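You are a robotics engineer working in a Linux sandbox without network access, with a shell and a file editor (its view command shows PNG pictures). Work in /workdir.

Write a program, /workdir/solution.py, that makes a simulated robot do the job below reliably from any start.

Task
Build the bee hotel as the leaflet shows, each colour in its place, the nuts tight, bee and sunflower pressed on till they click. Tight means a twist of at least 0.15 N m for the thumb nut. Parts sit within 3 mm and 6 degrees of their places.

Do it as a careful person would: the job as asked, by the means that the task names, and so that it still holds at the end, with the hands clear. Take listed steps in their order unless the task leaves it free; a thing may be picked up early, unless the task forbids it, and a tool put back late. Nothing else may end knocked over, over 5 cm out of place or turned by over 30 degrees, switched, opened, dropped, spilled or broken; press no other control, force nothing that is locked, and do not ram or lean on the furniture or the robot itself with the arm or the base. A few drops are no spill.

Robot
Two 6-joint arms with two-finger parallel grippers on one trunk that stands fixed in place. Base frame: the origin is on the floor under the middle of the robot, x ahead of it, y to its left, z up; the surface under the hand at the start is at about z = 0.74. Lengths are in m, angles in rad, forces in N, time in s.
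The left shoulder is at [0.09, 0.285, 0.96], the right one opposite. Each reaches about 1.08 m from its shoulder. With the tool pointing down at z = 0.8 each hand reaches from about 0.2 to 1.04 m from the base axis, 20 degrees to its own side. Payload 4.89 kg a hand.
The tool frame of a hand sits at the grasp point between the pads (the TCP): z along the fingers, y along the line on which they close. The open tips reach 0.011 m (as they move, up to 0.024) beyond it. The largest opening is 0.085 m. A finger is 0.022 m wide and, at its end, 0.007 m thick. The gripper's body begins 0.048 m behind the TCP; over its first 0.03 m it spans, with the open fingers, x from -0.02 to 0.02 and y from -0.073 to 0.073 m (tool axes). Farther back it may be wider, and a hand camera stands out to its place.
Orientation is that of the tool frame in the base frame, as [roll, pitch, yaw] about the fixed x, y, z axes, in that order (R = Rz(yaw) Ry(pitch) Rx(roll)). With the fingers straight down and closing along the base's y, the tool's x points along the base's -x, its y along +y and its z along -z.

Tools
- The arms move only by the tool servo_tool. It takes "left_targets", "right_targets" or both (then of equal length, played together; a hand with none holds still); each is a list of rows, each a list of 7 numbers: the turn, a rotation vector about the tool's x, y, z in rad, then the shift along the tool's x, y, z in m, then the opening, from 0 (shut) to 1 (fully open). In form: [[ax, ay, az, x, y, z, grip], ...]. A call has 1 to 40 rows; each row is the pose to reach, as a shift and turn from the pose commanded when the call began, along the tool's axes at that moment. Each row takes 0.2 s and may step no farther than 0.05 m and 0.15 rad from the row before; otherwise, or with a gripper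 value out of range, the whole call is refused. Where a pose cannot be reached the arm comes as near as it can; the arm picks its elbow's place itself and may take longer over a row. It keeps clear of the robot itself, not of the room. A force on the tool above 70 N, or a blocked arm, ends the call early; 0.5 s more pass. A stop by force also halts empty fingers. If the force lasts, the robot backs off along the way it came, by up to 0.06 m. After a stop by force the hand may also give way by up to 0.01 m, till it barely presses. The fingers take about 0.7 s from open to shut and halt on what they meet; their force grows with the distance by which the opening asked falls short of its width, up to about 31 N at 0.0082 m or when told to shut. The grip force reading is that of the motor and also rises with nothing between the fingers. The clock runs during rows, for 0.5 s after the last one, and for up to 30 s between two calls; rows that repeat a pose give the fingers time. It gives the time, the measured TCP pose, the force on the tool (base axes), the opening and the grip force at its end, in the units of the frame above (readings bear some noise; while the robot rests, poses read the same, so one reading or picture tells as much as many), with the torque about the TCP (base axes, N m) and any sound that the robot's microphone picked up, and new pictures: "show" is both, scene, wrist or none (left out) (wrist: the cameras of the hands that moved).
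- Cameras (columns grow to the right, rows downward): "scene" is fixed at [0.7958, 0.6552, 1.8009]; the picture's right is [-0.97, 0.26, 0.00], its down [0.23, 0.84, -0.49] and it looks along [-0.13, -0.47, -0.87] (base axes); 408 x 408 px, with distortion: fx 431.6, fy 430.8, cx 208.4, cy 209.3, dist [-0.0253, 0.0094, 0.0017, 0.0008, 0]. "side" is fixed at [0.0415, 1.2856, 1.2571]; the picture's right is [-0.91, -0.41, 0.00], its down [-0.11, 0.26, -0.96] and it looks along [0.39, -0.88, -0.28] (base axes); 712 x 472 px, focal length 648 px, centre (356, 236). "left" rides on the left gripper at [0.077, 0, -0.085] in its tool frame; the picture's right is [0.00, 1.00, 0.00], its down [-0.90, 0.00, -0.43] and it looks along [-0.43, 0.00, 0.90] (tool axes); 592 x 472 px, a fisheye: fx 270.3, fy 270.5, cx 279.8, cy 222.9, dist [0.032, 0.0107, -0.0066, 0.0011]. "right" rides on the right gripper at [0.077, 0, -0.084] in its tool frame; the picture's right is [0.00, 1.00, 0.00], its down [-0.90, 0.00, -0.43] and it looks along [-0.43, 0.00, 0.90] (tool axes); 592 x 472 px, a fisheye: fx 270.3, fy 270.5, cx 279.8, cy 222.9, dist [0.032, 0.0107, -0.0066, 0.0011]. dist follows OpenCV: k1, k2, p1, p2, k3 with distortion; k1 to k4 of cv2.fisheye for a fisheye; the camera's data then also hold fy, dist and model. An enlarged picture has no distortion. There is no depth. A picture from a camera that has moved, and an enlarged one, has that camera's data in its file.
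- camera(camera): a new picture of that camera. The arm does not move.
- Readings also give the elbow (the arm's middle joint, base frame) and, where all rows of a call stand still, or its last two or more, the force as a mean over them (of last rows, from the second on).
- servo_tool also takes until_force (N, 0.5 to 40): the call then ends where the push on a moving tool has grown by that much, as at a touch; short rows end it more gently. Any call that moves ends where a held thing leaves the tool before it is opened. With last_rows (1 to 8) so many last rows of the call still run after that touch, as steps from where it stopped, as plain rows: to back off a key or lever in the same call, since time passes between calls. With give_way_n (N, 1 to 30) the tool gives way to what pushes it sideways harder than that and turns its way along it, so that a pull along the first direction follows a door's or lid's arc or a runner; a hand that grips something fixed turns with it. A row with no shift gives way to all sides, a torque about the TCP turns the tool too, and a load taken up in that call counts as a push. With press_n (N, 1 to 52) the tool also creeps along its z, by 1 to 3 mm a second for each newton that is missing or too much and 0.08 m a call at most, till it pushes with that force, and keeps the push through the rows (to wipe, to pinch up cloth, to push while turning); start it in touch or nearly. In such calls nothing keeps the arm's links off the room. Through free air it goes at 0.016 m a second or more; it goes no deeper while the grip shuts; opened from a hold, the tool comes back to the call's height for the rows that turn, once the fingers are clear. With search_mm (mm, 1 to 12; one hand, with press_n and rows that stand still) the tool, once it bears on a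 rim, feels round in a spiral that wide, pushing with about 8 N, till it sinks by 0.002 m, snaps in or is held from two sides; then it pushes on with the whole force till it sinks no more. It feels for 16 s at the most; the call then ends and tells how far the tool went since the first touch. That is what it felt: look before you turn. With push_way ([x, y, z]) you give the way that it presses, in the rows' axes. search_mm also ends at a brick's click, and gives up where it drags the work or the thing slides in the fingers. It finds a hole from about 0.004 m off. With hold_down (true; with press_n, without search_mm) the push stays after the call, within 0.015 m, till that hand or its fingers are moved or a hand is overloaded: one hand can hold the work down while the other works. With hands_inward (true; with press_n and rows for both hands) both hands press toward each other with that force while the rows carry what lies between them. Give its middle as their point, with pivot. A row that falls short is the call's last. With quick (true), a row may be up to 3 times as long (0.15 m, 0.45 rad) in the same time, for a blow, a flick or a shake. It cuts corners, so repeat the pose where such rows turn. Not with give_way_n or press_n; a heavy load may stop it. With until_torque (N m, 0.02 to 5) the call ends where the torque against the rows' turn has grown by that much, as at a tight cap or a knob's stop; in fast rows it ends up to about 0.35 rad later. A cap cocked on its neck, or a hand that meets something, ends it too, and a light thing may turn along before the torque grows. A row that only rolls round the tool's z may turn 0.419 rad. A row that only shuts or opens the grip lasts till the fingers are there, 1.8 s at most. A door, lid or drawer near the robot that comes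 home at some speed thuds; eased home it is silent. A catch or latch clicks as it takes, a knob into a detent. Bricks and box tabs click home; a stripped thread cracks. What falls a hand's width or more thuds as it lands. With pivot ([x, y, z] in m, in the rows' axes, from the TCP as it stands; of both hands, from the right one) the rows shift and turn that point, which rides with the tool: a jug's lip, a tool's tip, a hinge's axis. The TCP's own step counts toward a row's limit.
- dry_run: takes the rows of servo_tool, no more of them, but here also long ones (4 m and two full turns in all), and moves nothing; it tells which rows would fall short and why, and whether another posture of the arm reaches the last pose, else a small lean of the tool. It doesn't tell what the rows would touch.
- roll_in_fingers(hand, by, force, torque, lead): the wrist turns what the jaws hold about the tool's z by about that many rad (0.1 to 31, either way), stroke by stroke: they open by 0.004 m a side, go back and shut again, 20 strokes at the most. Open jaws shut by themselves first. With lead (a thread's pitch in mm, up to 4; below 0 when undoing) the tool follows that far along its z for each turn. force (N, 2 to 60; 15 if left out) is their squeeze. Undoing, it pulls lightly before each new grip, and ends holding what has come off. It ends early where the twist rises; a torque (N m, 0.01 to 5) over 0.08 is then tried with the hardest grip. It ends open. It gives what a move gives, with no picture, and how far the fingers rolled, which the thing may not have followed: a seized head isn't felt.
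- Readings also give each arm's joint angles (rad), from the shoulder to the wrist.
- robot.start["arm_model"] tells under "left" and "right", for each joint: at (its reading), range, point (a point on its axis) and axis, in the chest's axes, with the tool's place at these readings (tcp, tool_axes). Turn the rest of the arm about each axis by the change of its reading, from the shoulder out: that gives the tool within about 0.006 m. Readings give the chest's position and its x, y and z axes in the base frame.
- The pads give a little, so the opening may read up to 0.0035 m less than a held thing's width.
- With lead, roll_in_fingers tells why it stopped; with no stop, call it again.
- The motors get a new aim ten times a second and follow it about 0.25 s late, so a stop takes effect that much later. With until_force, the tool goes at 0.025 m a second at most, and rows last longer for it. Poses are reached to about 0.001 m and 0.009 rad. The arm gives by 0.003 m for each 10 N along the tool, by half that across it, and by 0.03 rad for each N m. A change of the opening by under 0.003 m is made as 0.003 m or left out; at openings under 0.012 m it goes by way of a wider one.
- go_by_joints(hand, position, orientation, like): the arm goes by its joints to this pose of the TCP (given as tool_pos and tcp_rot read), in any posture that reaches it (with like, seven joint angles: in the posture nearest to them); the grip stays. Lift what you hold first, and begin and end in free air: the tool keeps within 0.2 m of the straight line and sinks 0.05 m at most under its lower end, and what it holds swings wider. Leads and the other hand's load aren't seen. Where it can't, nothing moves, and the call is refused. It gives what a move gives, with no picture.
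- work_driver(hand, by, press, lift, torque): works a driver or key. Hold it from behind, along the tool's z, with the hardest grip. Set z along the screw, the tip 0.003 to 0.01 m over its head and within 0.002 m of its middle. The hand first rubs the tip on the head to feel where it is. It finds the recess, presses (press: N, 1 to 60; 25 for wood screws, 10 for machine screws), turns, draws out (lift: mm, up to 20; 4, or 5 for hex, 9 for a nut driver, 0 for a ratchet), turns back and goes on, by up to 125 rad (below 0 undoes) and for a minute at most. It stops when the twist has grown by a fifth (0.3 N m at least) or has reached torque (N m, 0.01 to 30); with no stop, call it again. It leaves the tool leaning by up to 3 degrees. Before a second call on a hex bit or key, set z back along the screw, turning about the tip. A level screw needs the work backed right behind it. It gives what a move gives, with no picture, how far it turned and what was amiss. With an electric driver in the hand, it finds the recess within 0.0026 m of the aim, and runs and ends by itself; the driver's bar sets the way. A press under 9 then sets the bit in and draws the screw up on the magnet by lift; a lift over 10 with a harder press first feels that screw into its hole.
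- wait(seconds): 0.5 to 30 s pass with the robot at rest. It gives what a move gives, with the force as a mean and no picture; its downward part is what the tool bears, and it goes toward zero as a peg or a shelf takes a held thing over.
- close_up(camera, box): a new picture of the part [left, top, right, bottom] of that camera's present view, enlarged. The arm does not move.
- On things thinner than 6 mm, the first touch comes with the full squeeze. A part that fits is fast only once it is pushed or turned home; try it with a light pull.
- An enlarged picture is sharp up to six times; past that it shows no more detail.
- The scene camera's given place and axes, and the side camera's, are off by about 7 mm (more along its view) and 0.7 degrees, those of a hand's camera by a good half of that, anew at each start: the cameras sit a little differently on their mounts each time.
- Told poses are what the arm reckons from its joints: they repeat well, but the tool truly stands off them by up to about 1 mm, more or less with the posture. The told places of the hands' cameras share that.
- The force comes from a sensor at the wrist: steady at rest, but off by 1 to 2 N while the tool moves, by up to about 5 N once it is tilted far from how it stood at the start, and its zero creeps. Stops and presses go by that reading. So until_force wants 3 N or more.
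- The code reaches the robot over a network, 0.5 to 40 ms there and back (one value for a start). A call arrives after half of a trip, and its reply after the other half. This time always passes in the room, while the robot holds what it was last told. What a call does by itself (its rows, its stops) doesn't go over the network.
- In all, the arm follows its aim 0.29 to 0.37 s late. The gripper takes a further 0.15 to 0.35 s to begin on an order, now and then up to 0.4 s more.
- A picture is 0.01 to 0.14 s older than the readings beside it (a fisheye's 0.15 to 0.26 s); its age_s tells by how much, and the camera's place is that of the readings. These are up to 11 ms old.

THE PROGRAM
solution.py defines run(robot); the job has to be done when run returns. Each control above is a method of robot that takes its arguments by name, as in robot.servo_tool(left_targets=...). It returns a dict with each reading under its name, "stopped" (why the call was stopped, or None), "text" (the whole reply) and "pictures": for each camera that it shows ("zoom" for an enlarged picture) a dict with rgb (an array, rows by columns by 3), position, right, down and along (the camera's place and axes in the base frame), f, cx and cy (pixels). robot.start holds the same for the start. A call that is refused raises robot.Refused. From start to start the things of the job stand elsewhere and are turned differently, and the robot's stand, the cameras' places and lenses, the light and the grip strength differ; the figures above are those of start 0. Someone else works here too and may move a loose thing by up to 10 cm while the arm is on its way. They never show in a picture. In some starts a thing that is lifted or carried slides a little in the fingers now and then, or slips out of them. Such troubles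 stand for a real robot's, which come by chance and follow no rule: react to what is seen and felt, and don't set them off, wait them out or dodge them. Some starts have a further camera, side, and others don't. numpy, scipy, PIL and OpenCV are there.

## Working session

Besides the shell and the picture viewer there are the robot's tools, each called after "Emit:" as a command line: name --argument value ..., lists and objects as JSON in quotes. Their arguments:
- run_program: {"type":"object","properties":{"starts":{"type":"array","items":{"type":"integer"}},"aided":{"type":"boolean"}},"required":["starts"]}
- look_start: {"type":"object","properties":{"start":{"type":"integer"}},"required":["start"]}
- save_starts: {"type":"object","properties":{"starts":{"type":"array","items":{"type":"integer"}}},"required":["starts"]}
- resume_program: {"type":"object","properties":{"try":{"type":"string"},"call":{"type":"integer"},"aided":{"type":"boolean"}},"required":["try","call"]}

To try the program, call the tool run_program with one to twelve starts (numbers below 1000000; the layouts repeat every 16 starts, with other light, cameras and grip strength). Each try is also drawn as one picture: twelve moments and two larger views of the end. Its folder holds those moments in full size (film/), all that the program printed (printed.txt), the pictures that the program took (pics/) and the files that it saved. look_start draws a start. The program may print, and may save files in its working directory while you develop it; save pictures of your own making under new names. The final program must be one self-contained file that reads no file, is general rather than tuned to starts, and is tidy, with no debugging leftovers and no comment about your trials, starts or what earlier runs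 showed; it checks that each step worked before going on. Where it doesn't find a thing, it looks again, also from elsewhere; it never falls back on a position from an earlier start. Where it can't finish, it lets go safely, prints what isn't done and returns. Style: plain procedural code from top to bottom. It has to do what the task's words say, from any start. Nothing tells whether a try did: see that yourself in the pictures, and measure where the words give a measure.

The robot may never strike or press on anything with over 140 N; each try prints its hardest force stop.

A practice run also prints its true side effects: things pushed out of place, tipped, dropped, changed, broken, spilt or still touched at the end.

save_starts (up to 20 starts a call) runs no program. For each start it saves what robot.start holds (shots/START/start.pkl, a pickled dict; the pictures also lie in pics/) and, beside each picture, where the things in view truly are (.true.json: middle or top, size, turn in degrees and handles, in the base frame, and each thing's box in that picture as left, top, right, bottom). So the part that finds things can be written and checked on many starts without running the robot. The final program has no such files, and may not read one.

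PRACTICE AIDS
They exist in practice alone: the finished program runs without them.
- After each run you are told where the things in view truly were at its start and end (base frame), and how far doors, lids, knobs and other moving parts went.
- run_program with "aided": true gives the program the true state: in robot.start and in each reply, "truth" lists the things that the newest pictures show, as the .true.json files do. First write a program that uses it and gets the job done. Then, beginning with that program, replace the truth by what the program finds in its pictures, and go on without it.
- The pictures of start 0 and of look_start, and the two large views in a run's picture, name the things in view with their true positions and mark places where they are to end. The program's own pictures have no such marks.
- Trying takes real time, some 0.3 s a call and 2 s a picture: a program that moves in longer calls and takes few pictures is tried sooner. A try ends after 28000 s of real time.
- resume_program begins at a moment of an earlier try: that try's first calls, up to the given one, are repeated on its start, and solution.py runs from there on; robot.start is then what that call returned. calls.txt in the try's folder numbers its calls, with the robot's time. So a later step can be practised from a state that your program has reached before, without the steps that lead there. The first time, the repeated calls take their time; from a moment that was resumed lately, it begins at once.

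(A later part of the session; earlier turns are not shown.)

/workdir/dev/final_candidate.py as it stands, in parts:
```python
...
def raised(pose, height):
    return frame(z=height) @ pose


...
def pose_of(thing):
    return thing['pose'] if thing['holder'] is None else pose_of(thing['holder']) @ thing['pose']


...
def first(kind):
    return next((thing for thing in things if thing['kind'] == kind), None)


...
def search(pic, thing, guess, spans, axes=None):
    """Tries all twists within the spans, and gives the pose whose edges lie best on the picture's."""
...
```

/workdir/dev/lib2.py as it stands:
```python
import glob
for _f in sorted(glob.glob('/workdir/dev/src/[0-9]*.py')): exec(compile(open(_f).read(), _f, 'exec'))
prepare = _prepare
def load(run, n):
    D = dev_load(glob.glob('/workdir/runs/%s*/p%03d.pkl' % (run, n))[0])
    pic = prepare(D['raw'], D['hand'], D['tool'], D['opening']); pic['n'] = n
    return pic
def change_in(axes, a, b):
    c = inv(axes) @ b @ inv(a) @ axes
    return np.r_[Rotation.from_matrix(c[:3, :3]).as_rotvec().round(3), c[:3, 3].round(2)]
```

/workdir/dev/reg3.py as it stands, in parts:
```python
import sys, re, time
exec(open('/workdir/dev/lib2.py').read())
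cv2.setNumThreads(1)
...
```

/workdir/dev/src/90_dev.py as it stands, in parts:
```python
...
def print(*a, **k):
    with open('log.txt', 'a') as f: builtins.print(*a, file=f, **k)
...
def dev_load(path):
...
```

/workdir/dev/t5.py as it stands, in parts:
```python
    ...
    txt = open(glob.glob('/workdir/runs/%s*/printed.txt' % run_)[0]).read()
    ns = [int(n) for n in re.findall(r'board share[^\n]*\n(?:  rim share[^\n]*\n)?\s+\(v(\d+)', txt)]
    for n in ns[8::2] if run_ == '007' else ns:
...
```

```bash
cd /workdir; cat > /tmp/slip.py <<'EOF'
import sys, re
exec(open('/workdir/dev/lib2.py').read())
for f in sorted(glob.glob('/workdir/runs/02[789]*/log.txt') + glob.glob('/workdir/runs/030*/log.txt')):
    run_ = f.split('/')[-2]; T = open(f).read()
    if 'pick bee' not in T: continue
    T = T[T.rindex('pick bee'):]
    vs = re.findall(r'\(v(\d+)', T); grip = re.search(r'shut \S+ (\S+)', T).group(1)
    low = re.findall(r'lowered \w+ \[(.*?)\]', T)[-1]
    D = dev_load('/workdir/runs/%s/p%s.pkl' % (run_, vs[-2])); bee = first('bee'); held = bee['pose'].copy()
    D = dev_load('/workdir/runs/%s/p%s.pkl' % (run_, vs[-1])); bee = first('bee')
    got = raised(D['tool'], -31) @ held
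    builtins.print(run_, grip, 'low', low, ' after press', (got - pose_of(bee))[:3, 3].round(1))
EOF
python3 /tmp/slip.py
```

```text
027_start54 36.4 low 0.65 0.12 0.02  after press [  1.1   0.2 -11.7]
027_start55 39.5 low -0.09  0.33  1.31  after press [  0.3  -0.5 -11.2]
027_start56 42.1 low -0.08  0.01  0.07  after press [ -0.4   0.1 -11.8]
027_start57 24.2 low 0.57 0.51 0.22  after press [  0.3   0.5 -12.6]
027_start58 30.3 low 0.15 0.48 1.06  after press [ -0.4   0.2 -11.1]
027_start59 39.0 low -0.04  0.2   1.04  after press [ -0.2   0.1 -10.2]
027_start61 44.7 low -0.28  0.15  0.06  after press [ -0.1   0.1 -11.5]
028_start62 43.8 low 0.36 0.43 0.85  after press [  0.    0.7 -10.5]
028_start63 40.6 low 0.27 0.16 1.26  after press [ 0.1 -0.2 -9.5]
028_start64 45.2 low -0.55 -0.45  0.09  after press [-0.1 -0.2 -9.4]
028_start65 38.6 low -0.26  0.87  0.1   after press [  0.1   0.4 -10.7]
028_start66 42.9 low  0.38 -1.1   0.62  after press [ -0.5  -0.2 -11.2]
028_start67 26.4 low  0.28 -0.02 -1.15  after press [  0.3   0.1 -11.6]
028_start68 33.0 low -0.09 -0.41  1.48  after press [ -0.1   0.1 -10.1]
028_start69 29.3 low 0.5  0.34 0.47  after press [ -0.3   0.2 -11.8]
029_start70 36.7 low  0.19 -0.81  2.71  after press [ -0.8  -0.3 -12.1]
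029_start71 30.9 low -0.17  0.43  1.04  after press [  0.7   0.3 -11.2]
029_start72 29.7 low 0.3  0.31 0.44  after press [ -0.1  -0.1 -13.4]
029_start73 39.9 low  1.02 -0.1   2.26  after press [  0.1  -1.  -11.4]
029_start74 24.7 low  0.23 -0.24  1.12  after press [  0.6  -0.1 -12.2]
029_start75 28.7 low -0.07  0.18  0.4   after press [  0.3  -0.  -11.9]
029_start76 36.2 low 0.4  0.08 1.55  after press [ -0.4   0.6 -11.1]
029_start77 40.6 low 0.68 0.07 0.02  after press [  0.3  -0.3 -12.1]
030_start78 33.5 low -0.09 -0.2  -0.21  after press [ -0.3   0.2 -12.1]
030_start79 30.5 low  0.14 -0.03  1.12  after press [-0.2  0.2 -9. ]
030_start80 25.8 low -0.37 -0.83  3.23  after press [ -0.3   0.8 -11.6]
030_start81 27.3 low 0.77 0.11 0.07  after press [  0.5  -0.6 -11.8]
030_start82 44.6 low  0.2  -0.17  0.18  after press [  0.1  -0.2 -10.4]
030_start83 40.5 low  0.46 -0.31  0.12  after press [  0.   -0.  -10.3]
030_start84 27.2 low -0.18 -0.18  2.98  after press [  0.    0.6 -11. ]
030_start85 27.9 low 0.64 0.46 0.45  after press [ -0.3   0.5 -12.4]
```

```bash
cd /workdir/dev; wc -l src/*; cat src/70_fit.py
```

```text
  264 src/10_shapes.py
  336 src/20_vision.py
  204 src/30_arms.py
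  130 src/40_plan.py
   18 src/45_leaflet.py
  224 src/50_look.py
  125 src/55_stray.py
  144 src/60_handle.py
  153 src/65_fallen.py
  199 src/70_fit.py
   82 src/80_run.py
   65 src/90_dev.py
 1944 total
# ---------------------------------------------------------------- fitting a part

# For each kind: the height over its place at which it begins to fit, and how near it must come in the fingers.
FITS = {'cane': (30, 24), 'slat': (10, 5), 'rim': (18, 2.5), 'nut': (9, 7.3), 'sunflower': (6, 4.2), 'bee': (6, 3.5)}
TIGHT = 0.2                  # N m at the wrist: the twist asked for, and a margin for the sensor's noise
THREAD_PITCH = 1.0
ROUND_A_NUT = GRIPS['nut']['width'] + GRIPS['nut']['spare']    # the opening at which the fingers turn freely


def put_in_place(hand, thing, place):
    """Carries a part over its place and lowers it in; where it sticks, it looks and tries again."""
    board = first('board')
    mouth, near_enough = FITS[thing['kind']]
    height = CARRY_HEIGHT - 8 - place[2, 3]
    tool = tool_for(thing, board['pose'] @ place)
    if not (reaches(hand, tool, -4) and reaches(hand, raised(tool, height), -4)):
        set_down(hand, thing)
        raise Trouble(f'the {name_of(thing)} has to be taken anew')
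    travel(hand, raised(tool, height))
    for offset in ((0, 0), (0, 0), polar(0.9, 0), polar(0.9, 120), polar(0.9, 240)):
        if not grips(hand, thing):
            raise Trouble(f'the {name_of(thing)} slipped out')
        measure_in_hand(hand, thing)
        measure_stand(hand, board)
        left = lower(hand, thing, board['pose'] @ frame(*offset) @ place, 66 if thing['colour'] == 'white' else mouth,
                     release_height(thing) or -2.5)
        if left < near_enough:
            thing.update(holder=board, pose=place)
            return
        move(hand, raised(tool_of(hand), 9), 3.0)
    raise Trouble(f'the {name_of(thing)} does not go in')


def press(hand, force):
    play(hand, [tool_of(hand)] * 12, press_n=force, push_way=[float(v) for v in -tool_of(hand)[2, :3]])


def push_home(hand, thing, force):
    """Presses on a part with the shut fingertips, and returns how far it then stands above its place."""
    tool = pose_of(thing) @ thing['plan']['grasp']
    lowest_tip = np.array([-11 * np.sign(round(tool[2, 0], 1)), 0, fingertip_reach(0)])
    spot = raised(pose_of(thing) @ thing['plan']['seat'], GRIPS[thing['kind']]['top'])
    tool[:3, 3] += spot[:3, 3] - carried(tool, lowest_tip)
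    travel(hand, raised(tool, 35), 0.0)
    touched = move(hand, raised(tool, -5), 2.0, until_force=5)['stopped']
    if touched:
        press(hand, force)
    height = tool_of(hand)[2, 3] - tool[2, 3]
    print('  pushed', bool(touched), round(height, 2), hands[hand]['force'])  # dev
    move(hand, raised(tool_of(hand), 25), 5.0)
    if not touched:
        forget(thing)
        raise Missing(f'the {name_of(thing)} is not in its place')
    return height


def check_seated(hand, thing):
    height = height_over_place(hand, thing)
    if (height is None or height > 1.8) and push_home(hand, thing, 10) > 2.2:
        raise Trouble(f'the {name_of(thing)} does not go home')


def check_clicked(hand, thing):
    for force in (25, 40, None):
        if 'snap' in link['heard'] or 'click' in link['heard']:
            return
        if force:
            push_home(hand, thing, force)
    raise Trouble(f'the {name_of(thing)} does not click')


def turn_wrist(hand, angle, step, **options):
    """Turns the wrist about the line of the fingers; an angle above 0 screws a nut on."""
    count = int(np.ceil(abs(angle) / step))
    rows = [[0, 0, float(angle * (k + 1) / count), 0, 0, 0, hands[hand]['asked'] / FULL_OPENING] for k in range(count)]
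    return call('servo_tool', **{hand + '_targets': rows}, **options)


def tool_on_nut(hand, nut, wrist_roll, height):
    upright = frame(*raised(pose_of(nut), height)[:3, 3])
    return upright @ grasp_at('nut', frame(yaw=posture(hand, upright @ pointing_down())[0] + wrist_roll), 0)


def free_rolls(hand, nut):
    """The widest range over which the wrist can roll above a nut with the hand clear of all that stands around."""
    points = points_of([thing for thing in resting_things() if thing['holder'] is None and thing['kind'] != 'board'])
    blocked = [-2.9] + [angle for angle in np.arange(-2.7, 2.8, 0.2)
                        if clearance(hand, tool_on_nut(hand, nut, angle, 0), gripper_boxes(40), points) < 12] + [2.9]
    widest = np.diff(blocked).argmax()
    return blocked[widest] + 0.2, blocked[widest + 1] - 0.2


def start_thread(hand, nut):
    """Gives a nut that rests on the tip of its stud a first part turn, so that it stays on."""
    stud = frame(*pose_of(nut)[:3, 3])
    angle = np.clip(posture(hand, tool_of(hand))[2] - free_rolls(hand, nut)[0], 0.1, 1.5)
    play(hand, [stud @ frame(yaw=-a) @ inv(stud) @ tool_of(hand) for a in np.linspace(0, angle, 13)], press_n=3)


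def screw_on(hand, nut, height):
    """Spins a nut down in strokes, then turns it on in small steps, and tells whether the twist got high enough.

    The hand presses down as it turns, so that the hotel does not turn along on the table."""
    low, high = free_rolls(hand, nut)
    stroke, idle, twists = max(0.4, high - low - 0.8), [], []
    for _ in range(12):
        reply = move(hand, tool_on_nut(hand, nut, high, max(height, 0.0)), 4.0, until_force=6)
        idle.append(reply[hand + '_torque'][2])
        if not reply['stopped']:
            set_opening(hand, 0)
        if not grips(hand, nut):
            raise Trouble('the fingers did not get hold of the nut')
        print('  stroke %.1f h %.1f z %.1f idle %.2f' % (stroke, height, (tool_of(hand) - tool_on_nut(hand, nut, high, 0))[2, 3], idle[-1]), end='')  # dev
        reply = turn_wrist(hand, stroke, 0.4, press_n=7, until_torque=0.1)
        print(' -> roll %.2f T %.2f z %.1f' % (posture(hand, tool_of(hand))[2], reply[hand + '_torque'][2], (tool_of(hand) - tool_on_nut(hand, nut, high, 0))[2, 3]), hands[hand]['force'], reply['time_s'])  # dev
        if reply['stopped']:
            break
        set_opening(hand, ROUND_A_NUT)
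        turn_wrist(hand, -stroke, 0.4)
        height -= stroke / (2 * np.pi) * THREAD_PITCH
    else:
        return False
    for _ in range(8):
        twists.append(turn_wrist(hand, 0.1, 0.1, press_n=8)[hand + '_torque'][2] - np.mean(idle))
        if sum(reading >= TIGHT for reading in twists) == 2:
            break
    print('  twists', np.round(twists, 2), 'z %.1f' % (tool_of(hand) - tool_on_nut(hand, nut, high, 0))[2, 3])  # dev
    return sum(reading >= TIGHT for reading in twists) == 2


def tighten(hand, nut):
    """Screws a nut on until it is tight, and sees that it then lies on the rim."""
    tight = False
    for _ in range(7):
        travel(hand, tool_on_nut(hand, nut, free_rolls(hand, nut)[1], 32), ROUND_A_NUT)
        measure_stand(hand, first('board'))
        height = height_over_place(hand, nut)
        if height is None:
            forget(nut)
            raise Missing('the nut is not on its stud')
        if tight and height < 2.5:
            return
        tight = screw_on(hand, nut, height)
        let_go(hand, nut)
    raise Trouble('the nut does not get tight')


def rests_in(thing, place):
    """Whether a loose part stands in this place of the board, though it may not be home yet."""
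    offset = inv(first('board')['pose'] @ place) @ pose_of(thing)
    askew = min(abs(wrapped(yaw_of(offset) - turn)) for turn in GRIPS[thing['kind']]['turns'])
    return (thing['holder'] is None and norm(offset[:2, 3]) < 3 and offset[2, 3] < FITS[thing['kind']][0] - 1
            and (askew < 0.08 or thing['kind'] in ('cane', 'nut')))


def fit(kind, colour, place):
    """Goes on with a step of the leaflet from where it stands, and tells whether it is done."""
    board = first('board')
    if any(thing['fallen'] for thing in things):
        stand_up_one()
        return False
    parts = [thing for thing in all_like(kind, colour) if not thing['done']]
    if not parts:
        raise Missing(f'no {name_of(new_thing(kind, colour))} is to be seen')
    for thing in parts:
        if link['plan'] and rests_in(thing, place):
            thing.update(holder=board, pose=place @ frame(yaw=link['plan']['turn']), plan=link['plan'])
    thing = next((one for one in parts if one['holder'] and one['holder']['kind'] != 'rack'), None)
    if thing is None:
        if not within_reach(board['pose']) and not any(rim['done'] for rim in all_like('rim', None)):
            draw_board_nearer()
            return False
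        plan = link['plan'] = plan_for(parts, place)
        thing = plan['thing']
        if not take_hold(plan):
            return False
        lift(plan)
        if not plan['direct']:
            set_down(plan['hand'], thing)
            return False
    hand, snaps_on = thing['plan']['hand'], kind in ('sunflower', 'bee')
    if thing['holder'] is not board:
        link['heard'] = ''
        put_in_place(hand, thing, place @ frame(yaw=thing['plan']['turn']))
        if kind == 'nut':
            start_thread(hand, thing)
        if snaps_on:
            press(hand, 20)
        let_go(hand, thing)
    if snaps_on:
        check_clicked(hand, thing)
    if kind == 'nut':
        tighten(hand, thing)
    else:
        check_seated(hand, thing)
    thing['done'] = True
    return True
```

```bash
cd /workdir; cat dev/src/80_run.py; cat dev/build.sh dev/dig.sh
```

```text
# ---------------------------------------------------------------- the job

def begin(robot):
    link['robot'] = robot
    take_readings(robot.start)
    for hand, state in hands.items():
        first_joint = robot.start['arm_model'][hand]['point'][0]
        state['shoulder'] = 1000 * (np.array(robot.start['chest position']) + first_joint)
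        state['lens'] = wide_picture(hand, robot.start)


def look_round():
    pics = survey_pictures()
    find_furniture(pics)
    for hand in HANDS[::-1]:
        calibrate(hand)
    find_parts(pics, untouched=True)
    return True


def free_hands():
    """Takes both hands up out of the work, and tells whether a part has slipped out of one."""
    slipped = False
    for hand, state in hands.items():
        for thing in load_of(state):
            set_opening(hand, 0)
            if not grips(hand, thing):
                forget(thing)
                slipped = True
        if state['asked'] == 0 and not load_of(state):
            set_opening(hand, state['opening'] + LETTING_GO)
        move(hand, at_carry_height(hand, tool_of(hand), boxes_with_load(hand)), 8.0)
    return slipped


def persist(action, *arguments):
    """Repeats an action until it is done; after any failure it frees the hands and, if need be, looks round again."""
    trouble, look_again = None, False
    for _ in range(20):
        try:
            if trouble:
                look_again |= free_hands()
            if look_again:
                find_parts(survey_pictures())
            trouble, look_again = None, False
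            if action(*arguments):
                return
        except Exception as new_trouble:
            trouble = new_trouble
            if not isinstance(trouble, Trouble): import traceback; print('Trouble: BUG', traceback.format_exc())  # dev
            look_again |= isinstance(trouble, Missing)
            print(f'Trouble: {trouble}.')
            dev_save()  # dev
    raise Trouble(trouble or 'the step makes no headway')


def withdraw(hand):
    """Stands what a hand still holds on the table, and takes the hand away from the work."""
    try:
        for thing in load_of(hands[hand]):
            set_down(hand, thing)
        park(hand)
    except Trouble as trouble:
        print(f'The {hand} hand stays where it is: {trouble}.')


def run(robot):
    begin(robot)
    steps = list(STEPS)
    try:
        persist(look_round)
        while steps:
            dev_save()  # dev
            persist(fit, *steps[0])
            steps.pop(0)
        print('The bee hotel is built.')
    except Trouble as trouble:
        print(f'Stopped, as {trouble}. Not done:', ', '.join(name_of(new_thing(*step[:2])) for step in steps))
        with contextlib.suppress(Trouble):
            free_hands()
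    for hand in HANDS:
        withdraw(hand)
#!/bin/bash
# build.sh [dev [extra.py] | final]
cd /workdir/dev
if [ "$1" = final ]; then cat src/[0-8]*.py | grep -v '# dev$' > ../solution.py
else cat src/[0-9]*.py $2 > ../solution.py; fi
python3 -m py_compile ../solution.py && wc -l ../solution.py; rm -rf ../__pycache__
#!/bin/bash
cd /workdir
for d in runs/$1_start*; do echo "== $d snaps $(grep -c 'heard: snap' $d/log.txt) twists $(grep twists $d/log.txt | sed -E 's/.* ([0-9.]+) *\] z.*/\1/' | tr '\n' ' ')"; grep -E "^(Trouble|Stopped|pinch|drag|hand over|set down|draw|  examine|The )|pushed" $d/log.txt | sed -E 's/the commanded pose.*//; s/up in part.*\(x/(x/' | cut -c1-150; done
python3 dev/yawstat.py $1 bee | sed -E 's/ in .*\| fit/ fit/' > /tmp/yb.txt & python3 dev/yawstat.py $1 sunflower | sed -E 's/ in .*\| fit/ fit/' > /tmp/ys.txt; wait; paste /tmp/yb.txt /tmp/ys.txt
```

```bash
cd /workdir/dev; cat src/60_handle.py; grep -n "GRIPS = " -A22 src/40_plan.py; cat yawstat.py; cat src/45_leaflet.py
```

```text
# ---------------------------------------------------------------- handling a part

def grips(hand, thing):
    return abs(hands[hand]['opening'] - thing['plan']['width'] + 0.4) < 3


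def shut_on(plan):
    """Goes the last bit to the grasp, feeling its way, and shuts the fingers."""
    hand, thing = plan['hand'], plan['thing']
    if move(hand, pose_of(thing) @ plan['grasp'], 4.0, until_force=6)['stopped']:
        raise Missing(f'the fingers met something beside the {name_of(thing)}')
    set_opening(hand, 0)
    print('  shut %.1f' % hands[hand]['opening'], DEV['reply'][hand + '_grip_force'], hands[hand]['force'], (tool_of(hand) - pose_of(thing) @ plan['grasp'])[:3, 3].round(2))  # dev
    if abs(hands[hand]['opening'] - plan['width'] + 0.4) > 3:
        raise Missing(f'the fingers missed the {name_of(thing)}')


def take_hold(plan):
    """Looks at a thing from above and again from close by, and shuts the fingers on it."""
    hand, thing = plan['hand'], plan['thing']
    grip, known = GRIPS[thing['kind']], pose_of(thing)
    depth = depth_of(thing)
    thing['tries'] += 1
    print('pick', name_of(thing), hand, plan['tilt'], round(plan['cost'], 1), plan.get('direct'), known[:2, 3].round())  # dev
    travel(hand, raised(known @ plan['grasp'], depth + HOVER), grip['width'] + grip['spare'])
    for height, radius in ((HOVER, 12), (6, 4)):
        if height < HOVER:
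            move(hand, raised(pose_of(thing) @ plan['grasp'], depth + height), 5.0)
        locate(hand, thing, radius)
        if abs(wrapped(yaw_of(pose_of(thing)) - yaw_of(known))) > 0.2:
            return False
    shut_on(plan)
    return True


def note_held(plan):
    held = inv(tool_of(plan['hand'])) @ pose_of(plan['thing'])
    held[1, 3] = inv(plan['grasp'])[1, 3]
    plan['thing'].update(holder=hands[plan['hand']], pose=held, plan=plan, tries=0)


def lift(plan):
    """Takes up the part that the fingers have shut on."""
    hand, thing = plan['hand'], plan['thing']
    note_held(plan)
    if move(hand, raised(tool_of(hand), 20), 5.0)['stopped'] or not grips(hand, thing):
        raise Trouble(f'the {name_of(thing)} did not come up')


def tool_for(thing, pose):
    return pose @ inv(thing['pose'])


def lower(hand, thing, target, mouth, end):
    """Lowers a held part toward the target until it touches, slowly at the mouth and at the end.

    Heights count from the target; it returns the height that the part got to."""
    for stages in ([(mouth + 4, 4.0)], [(max(mouth - 3, end), 1.2), (min(mouth - 3, end + 4), 4.0), (end, 1.2)]):
        height = pose_of(thing)[2, 3] - target[2, 3]
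        poses = between(hand, tool_of(hand), tool_for(thing, raised(target, height - 1.2)), 4.0)
        for goal, step in stages:
            if end <= goal < height - 2:
                poses += between(hand, poses[-1], tool_for(thing, raised(target, goal)), step + 0.4)
                height = goal
        reply = play(hand, poses, until_force=5)
        print('  lowered', bool(reply['stopped']), (pose_of(thing) - target)[:3, 3].round(2), hands[hand]['force'])  # dev
        if reply['stopped']:
            break
    if not grips(hand, thing):
        raise Trouble(f'the {name_of(thing)} slipped out')
    return pose_of(thing)[2, 3] - target[2, 3]


def let_go(hand, thing):
    """Opens the fingers a little and draws them up until they are clear of the part."""
    set_opening(hand, hands[hand]['opening'] + LETTING_GO)
    move(hand, raised(tool_of(hand), depth_of(thing) + 18), 5.0)


def tilt_of(tool):
    return np.pi - lean_of(tool)


def attitude_of(thing):
    """The pose, on level ground, in which a held part is let go: upright, if the hand can tilt that far.

    If it cannot, a tall part is laid down, and a squat one is left to tip the rest of the way."""
    tool, turn = inv(thing['pose']), np.zeros(3)
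    if tilt_of(tool) > MOST_TILT + 0.05 and thing['kind'] in ('cane', 'slat'):
        turn = Rotation.align_vectors([-UP], [tool[:3, 2]])[0].as_rotvec()
    elif tilt_of(tool) > MOST_TILT + 0.05:
        turn = tool[:3, 1] * np.copysign(tilt_of(tool) - MOST_TILT + 0.03, -tool[2, 0])
    attitude = twist([*turn, 0, 0, 0])
    points = np.vstack([points_of([new_thing(thing['kind'], pose=attitude)]),
                        corners_of(attitude @ tool, gripper_boxes(thing['plan']['width'])[:2]) - UP])
    return frame(*-carried(attitude, extent_of(thing)[0])[:2], -points[:, 2].min()) @ attitude


def set_down(hand, thing):
    """Puts a held part on a free spot of the table."""
    points, attitude = points_of(resting_things()), attitude_of(thing)
    width = thing['plan']['width'] + LETTING_GO
    spots = [frame(*spot[:2, 3], table_height[hand], turn) @ attitude
             for spot in free_spots(thing) for turn in ALL_ROUND]
    costs = [cost_at(hand, tool_for(thing, spot), width, points, CARRY_HEIGHT) for spot in spots]
    if min(costs, default=np.inf) == np.inf:
        raise Trouble(f'there is no free spot for the {name_of(thing)}')
    spot = spots[np.argmin(costs)]
    print('set down', name_of(thing), spot[:3, 3].round())  # dev
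    travel(hand, tool_for(thing, raised(spot, 70)))
    measure_in_hand(hand, thing)
    if lower(hand, thing, spot, 0, -3) > 7:
        raise Missing('something lies on the spot that was free')
    thing.update(holder=None, pose=spot, moves=thing['moves'] + 1)
    let_go(hand, thing)


def within_reach(board_pose):
    """Whether a hand that points straight down gets over every place on the board."""
    return all(any(posture(hand, frame(*(board_pose @ place)[:2, 3], board_pose[2, 3] + 180) @ pointing_down())[1]
                   < LONGEST_STRETCH - 6 for hand in HANDS) for _, _, place in STEPS)


def draw_board_nearer():
    """Slides the board by a stud, as little as will bring all its places within reach."""
    board = first('board')
    others = cKDTree(points_of([one for one in resting_things() if one is not board and one['holder'] is not board]))
    shifts = (frame(*polar(length, bearing)) for length in range(10, 150, 5) for bearing in range(120, 241, 10))
    for shift in shifts:
        target = shift @ board['pose']
        if within_reach(frame(x=10) @ target) and others.query(points_of([dict(board, pose=target)]))[0].min() > 15:
            plan = cheapest_plan(board, [target], TILTS)
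            if plan['cost'] < np.inf:
                break
    else:
        raise Trouble('the board cannot be brought within reach')
    if take_hold(plan):
        print('draw board', shift[:2, 3].round())  # dev
        move(plan['hand'], shift @ tool_of(plan['hand']), 3.0, until_force=15)
        board['pose'] = tool_of(plan['hand']) @ inv(plan['grasp'])
        let_go(plan['hand'], board)
        find_parts(survey_pictures())


8:GRIPS = {
9-    'cane': dict(width=23.6, top=55.0, tips=39.0, spare=14, seats=ANY_SIDE, turns=ALL_ROUND),
10-    'slat': dict(width=10.0, top=66.0, tips=46.0, spare=11, seats=BOTH_WAYS, turns=[0]),
11-    'rim': dict(width=32.0, top=9.0, tips=1.8, spare=14, turns=[0],
12-                seats=[frame(*polar(62, a), 0, np.radians(a + b)) for a in range(0, 360, 60) for b in (90, -90)]),
13-    'nut': dict(width=25.8, top=14.0, tips=4.5, spare=12, seats=ANY_SIDE, turns=ALL_ROUND),
14-    'sunflower': dict(width=15.0, top=15.5, tips=5.5, spare=12, seats=ANY_SIDE, turns=np.radians(range(0, 360, 36))),
15-    'bee': dict(width=18.0, top=15.0, tips=2.0, spare=12, seats=BOTH_WAYS, turns=[0]),
16-    'board': dict(width=6.0, top=90.0, tips=62.0, spare=20, turns=[0],
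17-                  seats=[frame(*stud) @ side for stud in STUDS for side in ANY_SIDE[::2]]),
18-}
19-TILTS = (0.0, 0.15, -0.15, 0.3, -0.3, 0.45, -0.45, 0.6, -0.6, 0.75, -0.75)
20-MOST_TILT = 0.85
21-HOVER = 55.0                 # the fingertips' height over a part while the camera looks at it
22-LETTING_GO = 7.0             # how much wider than the part the fingers open to leave it
23-
24-
25-def grasp_at(kind, seat, tilt):
26-    """The tool's pose in the part's frame, with the lowest corner of a pad at the height meant for the tips."""
27-    grip = GRIPS[kind]
28-    pivot = grip['tips'] + 6 * np.cos(tilt) + 11 * abs(np.sin(tilt))
29-    return seat @ frame(4 * tilt, 0, pivot) @ pointing_down(0, tilt) @ frame(z=6 - fingertip_reach(grip['width']))
30-
import sys, re
exec(open('/workdir/dev/lib2.py').read())
for f in sorted(glob.glob('/workdir/runs/%s*/log.txt' % sys.argv[1])):
    run_ = f.split('/')[-2]; L = open(f).read().split('\n'); kind = None; out=[]
    for i, l in enumerate(L):
        if l.startswith(('pick', 'pinch')): kind = re.search('cane|slat|rim|nut|sunflower|bee|board', l).group(0)
        for mode in ('in hand','fitted'):
          if (' ' + mode + ' ') in l and 'share' in l and '(v' in L[i + 1] and kind == sys.argv[2]:
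            n = int(re.search(r'v(\d+)', L[i + 1]).group(1))
            D = dev_load('/workdir/runs/%s/p%03d.pkl' % (run_, n)); pic = prepare(D['raw'], D['hand'], D['tool'], D['opening'])
            thing = first(kind); known = pose_of(thing)
            axes = known @ frame(z=8)
            pose = search(pic, thing, known, [0, 0, .2, 3, 2, 2], axes)
            pose, share, hits = measure([pic], thing, pose, [.01, .02, .1, 1, 1, 1], axes=axes)
            d = inv(known) @ pose
            out.append('%s %.2f yaw %+.1f %s' % (mode[:3], share, np.degrees(yaw_of(d)), d[:3,3].round(1)))
    builtins.print(run_[:3], run_[9:], ' | '.join(out))
# ---------------------------------------------------------------- what the leaflet shows

CANE_FLOOR, GROOVE_FLOOR = 16.0, 6.0
RIM_SEAT = GROOVE_FLOOR + 66
RIM_TOP = RIM_SEAT + 9

# In the leaflet's order: the kind and colour of each part, and its place in the board's frame.
STEPS = (
    [('cane', 'brown', frame(0, 0, CANE_FLOOR))]
    + [('cane', colour, frame(*polar(29, first_angle + a), CANE_FLOOR))
       for colour, first_angle in (('beige', 0), ('green', 60)) for a in (0, 120, 240)]
    + [('slat', colour, frame(*polar(65.5, first_angle + a), GROOVE_FLOOR, np.radians(first_angle + a + 90)))
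       for colour, first_angle in (('yellow', 0), ('white', 60)) for a in (0, 120, 240)]
    + [('rim', None, frame(0, 0, RIM_SEAT))]
    + [('nut', None, frame(*stud, RIM_TOP)) for stud in STUDS]
    + [('sunflower', None, frame(*PEGS[1], RIM_TOP)), ('bee', None, frame(*PEGS[0], RIM_TOP))])
```

```bash
cd /workdir/dev; grep -n "^def " src/50_look.py src/20_vision.py src/30_arms.py; sed -n '/^def measure_in_hand/,/^def [a-z_]*(.*):$/p' src/50_look.py; sed -n '/^def height_over_place/,/^$/p' src/50_look.py; sed -n '/^def measure_stand/,/^def /p' src/50_look.py
```

```text
src/50_look.py:3:def wide_picture(hand, reply):
src/50_look.py:7:def zoom(hand, points):
src/50_look.py:18:def surroundings(thing, margin):
src/50_look.py:23:def survey_pictures():
src/50_look.py:51:def table_area():
src/50_look.py:56:def find(pics, thing, area, turns=None, avoid=()):
src/50_look.py:67:def find_furniture(pics):
src/50_look.py:75:def check_places(pics):
src/50_look.py:85:def find_parts(pics, untouched=False):
src/50_look.py:99:def spread_views(hand, point, count):
src/50_look.py:113:def calibrate(hand):
src/50_look.py:152:def locate(hand, thing, radius):
src/50_look.py:177:def measure_stand(hand, stand):
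src/50_look.py:190:def measure_in_hand(hand, thing):
src/50_look.py:213:def height_over_place(hand, thing):
src/20_vision.py:23:def fingertip_reach(opening):
src/20_vision.py:28:def gripper_boxes(opening):
src/20_vision.py:39:def camera_pose(pic):
src/20_vision.py:43:def project(pic, points, camera=None):
src/20_vision.py:50:def lens_radius(pic, angle):
src/20_vision.py:56:def sight_lines(pic, pixels):
src/20_vision.py:65:def sample(image, pixels):
src/20_vision.py:69:def prepare(raw, hand, tool, opening, load=()):
src/20_vision.py:106:def share_of(pic, colour):
src/20_vision.py:116:def paint_of(thing):
src/20_vision.py:129:def plan_view(pics, shares, z, xs, ys):
src/20_vision.py:145:def match(pics, thing, area, cell, yaws, base=0.0, avoid=()):
src/20_vision.py:177:def around(pose, radius):
src/20_vision.py:183:def edges_facing(shape, eye):
src/20_vision.py:200:def edges_in_view(pic, thing, pose):
src/20_vision.py:219:def edge_pixels(pic, pose, points, ways):
src/20_vision.py:227:def edge_gaps(pic):
src/20_vision.py:242:def search(pic, thing, guess, spans, axes=None):
src/20_vision.py:268:def observe(pic, thing, pose, window):
src/20_vision.py:289:def misses(seen, pose, camera=None):
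src/20_vision.py:295:def solve(residuals, start, slack, noise):
src/20_vision.py:317:def measure(pics, thing, guess, slack, windows=(1.2, 0.8, 0.5), axes=None):
src/30_arms.py:21:def take_readings(reply):
src/30_arms.py:30:def call(control, **arguments):
src/30_arms.py:40:def tool_of(hand):
src/30_arms.py:44:def other_hand(hand):
src/30_arms.py:48:def pointing_down(yaw=0.0, tilt=0.0):
src/30_arms.py:53:def posture(hand, tool):
src/30_arms.py:67:def reaches(hand, tool, spare=0.0):
src/30_arms.py:79:def between(hand, start, goal, step):
src/30_arms.py:93:def play(hand, poses, **options):
src/30_arms.py:109:def move(hand, goal, step=40.0, **options):
src/30_arms.py:113:def set_opening(hand, opening):
src/30_arms.py:120:def resting_things():
src/30_arms.py:124:def boxes_with_load(hand):
src/30_arms.py:133:def corners_of(tool, boxes):
src/30_arms.py:137:def clearance(hand, tool, boxes, points):
src/30_arms.py:154:def at_carry_height(hand, tool, boxes, height=CARRY_HEIGHT):
src/30_arms.py:158:def way_to(hand, goal):
src/30_arms.py:181:def travel(hand, goal, opening=None):
src/30_arms.py:197:def rest_pose(hand):
src/30_arms.py:201:def park(hand):
def measure_in_hand(hand, thing):
    """Measures how a part sits between the pads, where it may have slid or turned."""
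    pic, tool = zoom(hand, surroundings(thing, 4)), tool_of(hand)
    level = np.arctan(tool[2, 0] / tool[2, 2])
    axes = tool @ frame(z=fingertip_reach(hands[hand]['opening']) - 6) @ twist([0, level, 0, 0, 0, 0])
    thing['pose'][1, 3] = inv(thing['plan']['grasp'])[1, 3] + (inv(tool) @ pic['told'])[1, 3]
    sag = 0.02 if thing['kind'] == 'rim' else 0.004
    swivel = 0.15 if thing['kind'] in ('bee', 'sunflower') else 0.0
    fits = []
    for pitch, slide, handicap in ((0.15, 6, 0.0), (0.0, 3, 0.0), (0.5, 14, 0.08)):
        pose = search(pic, thing, pose_of(thing), [0, pitch, swivel * (slide < 14), slide, 1.5, slide], axes)
        pose, share, hits = measure([pic], thing, pose, [sag, .03, .006 + swivel / 2, 1, .5, 1], axes=axes)
        change = inv(axes) @ pose @ inv(pose_of(thing)) @ axes  # dev
        print('  in hand share %.2f hits %d' % (share, hits), change[:3, 3].round(2), Rotation.from_matrix(change[:3, :3]).as_rotvec().round(4))  # dev
        if share - handicap > 0.6 and hits > 15:
            fits.append((share - handicap, pose))
            if share > 0.85:
                break
    if fits:
        set_pose(thing, max(fits, key=lambda one: one[0])[1])
    dev_show(pic, 'inhand' if fits else 'inhand failed')  # dev


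def height_over_place(hand, thing):
def height_over_place(hand, thing):
    """Measures how far a part on the board stands above its place; gives None where it is not seen."""
    pic = zoom(hand, surroundings(thing, 8))
    known = pose_of(thing)
    fits = [measure([pic], thing, search(pic, thing, known, [0, 0, 0, 1.5, 1.5, rise]), [.01, .01, .01, .7, .7, 2])
            for rise in (3, 25)]
    pose, share, hits = max(fits, key=lambda one: one[1])
    print('  fitted share %.2f hits %d' % (share, hits), (inv(known) @ pose)[:3, 3].round(2), np.round([one[1] for one in fits], 2))  # dev
    dev_show(pic, 'fitted')  # dev
    return pose[2, 3] - known[2, 3] if share > 0.6 and hits > 15 else None

def measure_stand(hand, stand):
    """Measures where a rack, or the board with all that is fitted to it, stands now."""
    pic = zoom(hand, surroundings(stand, 3))
    pose = search(pic, stand, stand['pose'], [0, 0, 0.15, 12, 12, 0])
    pose, share, hits = measure([pic], stand, pose, [.002, .002, .03, 3, 3, 0.7], (1.5, 1.0, 1.0))
    print('  %s share %%.2f hits %%d' % stand['kind'].replace('board', 'hotel') % (share, hits), (pose - stand['pose'])[:3, 3].round(2), np.degrees(wrapped(yaw_of(pose) - yaw_of(stand['pose']))).round(2), pose[:2, 2].round(4))  # dev
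    if share < 0.66 or hits < 40:
        dev_show(pic, 'hotel failed')  # dev
        raise Missing(f'the {name_of(stand)} is not where it was')
    stand['pose'] = frame(*pose[:3, 3], yaw_of(pose))
    dev_show(pic, 'hotel')  # dev


def measure_in_hand(hand, thing):
```

```bash
cd /workdir; tail -32 runs/030_start80/log.txt | cut -c1-200; echo; for d in runs/02[89]_start* runs/030_start*; do echo -n "$d: "; awk '/^pick.*bee/{f=1} f' $d/log.txt | grep -E "lowered" | sed -E 's/ +lowered //' | cut -d']' -f1 | tr '\n' '|'; echo; done
```

```text
pick bee right 0.0 5.0 True [ 670. -370.]
  shares [0.94 0.94 0.68]  locate bee score 0.98 share 0.94 hits 75 [ 1.04  2.97 -0.08] 9.6
      (v155 call 585)
  shares [0.88 0.86 0.76]  locate bee score 0.90 share 0.88 hits 70 [ 0.1   0.24 -0.01] -0.7
      (v156 call 587)
  shut 18.8 25.8 [-0.1 -0.4  1.1] [ 0.45 -0.21 -0.03]
  in hand share 0.94 hits 48 [0.54 0.   0.61] [-0.0007 -0.0248  0.0016]
      (v157 call 593)
  hotel share 0.96 hits 343 [-0.03  0.61  1.19] 0.06 [-0.0015  0.0038]
      (v158 call 594)
  lowered False [ 1.06 -0.06  9.91] [-0.9 -0.7  1.1]
    [call 596] stopped: stopped in row 8 (right hand): touch
  lowered True [-0.73 -0.04  3.72] [-0.1 -0.5  2. ]
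  in hand share 0.83 hits 43 [-0.05  0.09 -0.47] [-0.0005  0.0274 -0.0007]
  in hand share 0.96 hits 50 [-0.13  0.07 -0.07] [-0.0004 -0.0103  0.002 ]
      (v159 call 598)
  hotel share 0.97 hits 332 [ 0.14 -0.21 -0.35] -0.02 [-0.0008  0.0035]
      (v160 call 599)
  lowered False [ 0.67 -0.24 10.04] [-0.6 -0.3  0.3]
    [call 601] stopped: stopped in row 7 (right hand): touch
  lowered True [-0.69 -0.26  3.94] [-0.6 -0.4  1.5]
  in hand share 0.90 hits 47 [-0.14  0.01 -0.17] [0.     0.0167 0.0009]
      (v161 call 603)
  hotel share 0.97 hits 332 [ 0.02 -0.01 -0.02] -0.02 [-0.001   0.0036]
      (v162 call 604)
  lowered False [0.14 0.47 9.43] [-0.8 -0.8  0.8]
    [call 606] stopped: stopped in row 8 (right hand): touch
  lowered True [-0.37 -0.83  3.23] [-0.5 -1.1  1.5]
    [call 607] heard: snap
  fitted share 0.73 hits 45 [-0.36 -1.27 -3.98] [0.73 0.73]
      (v163 call 610)
The bee hotel is built.

runs/028_start62: False [ 0.21 -0.28  9.66|True [0.36 0.43 0.85|
runs/028_start63: False [-0.14 -0.54 10.16|True [0.27 0.16 1.26|
runs/028_start64: False [ 0.53  0.29 10.89|True [-0.55 -0.45  0.09|
runs/028_start65: False [ 0.24 -0.73  9.5 |False [-0.26  0.87  0.1 |
runs/028_start66: False [ 0.31 -0.98 10.19|True [-0.12  0.79  4.88|False [0.56 0.3  9.93|True [-0.95 -0.39  4.43|False [ 0.48  0.6  10.42|True [ 0.38 -1.1   0.62|
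runs/028_start67: False [-0.14  0.42  9.55|False [ 0.28 -0.02 -1.15|
runs/028_start68: False [-0.28  0.74  9.88|True [-0.09 -0.41  1.48|
runs/028_start69: False [-0.1  -0.26  9.27|True [0.5  0.34 0.47|
runs/029_start70: False [-0.13 -0.02 10.18|True [0.64 0.37 5.39|False [ 0.37  0.28 10.8 |True [-0.63 -0.72  3.7 |False [ 0.17 -0.39 10.33|True [0.   0.51 3.82|False [-0.03  0.18 10.4 |True [-0.63 -0.42  4.5 |False [-0.16  0.29 10.72|True [ 0.19 -0.81  2.71|
runs/029_start71: False [-0.01  0.44  9.74|True [-0.17  0.43  1.04|
runs/029_start72: False [0.3  0.11 9.64|True [0.3  0.31 0.44|
runs/029_start73: False [ 0.1  -0.41  9.87|True [ 0.5  -0.25  3.17|False [ 0.83 -0.4  10.57|True [-0.34  0.62  3.97|False [0.21 0.31 9.95|True [0.11 0.11 3.85|False [-0.57  0.07 10.36|True [ 1.02 -0.1   2.26|
runs/029_start74: False [-0.23 -0.04  9.82|True [ 0.23 -0.24  1.12|
runs/029_start75: False [ 0.4  -0.12  9.74|True [-0.07  0.18  0.4 |
runs/029_start76: False [ 0.35  0.01 10.67|True [0.4  0.08 1.55|
runs/029_start77: False [-0.4   1.01  9.92|False [0.68 0.07 0.02|
runs/030_start78: False [ 0.06  0.51 10.49|True [-0.09 -0.2  -0.21|
runs/030_start79: False [ 0.27 -0.59 10.53|True [ 0.14 -0.03  1.12|
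runs/030_start80: False [ 1.06 -0.06  9.91|True [-0.73 -0.04  3.72|False [ 0.67 -0.24 10.04|True [-0.69 -0.26  3.94|False [0.14 0.47 9.43|True [-0.37 -0.83  3.23|
runs/030_start81: False [-0.48  0.13  9.37|True [0.77 0.11 0.07|
runs/030_start82: False [-0.43 -0.19 10.08|True [ 0.2  -0.17  0.18|
runs/030_start83: False [ 0.46 -0.08 10.02|True [ 0.46 -0.31  0.12|
runs/030_start84: False [ 0.16  1.05 10.08|True [-0.18 -0.18  2.98|
runs/030_start85: False [-0.05 -0.36 10.15|False [0.64 0.46 0.45|
```

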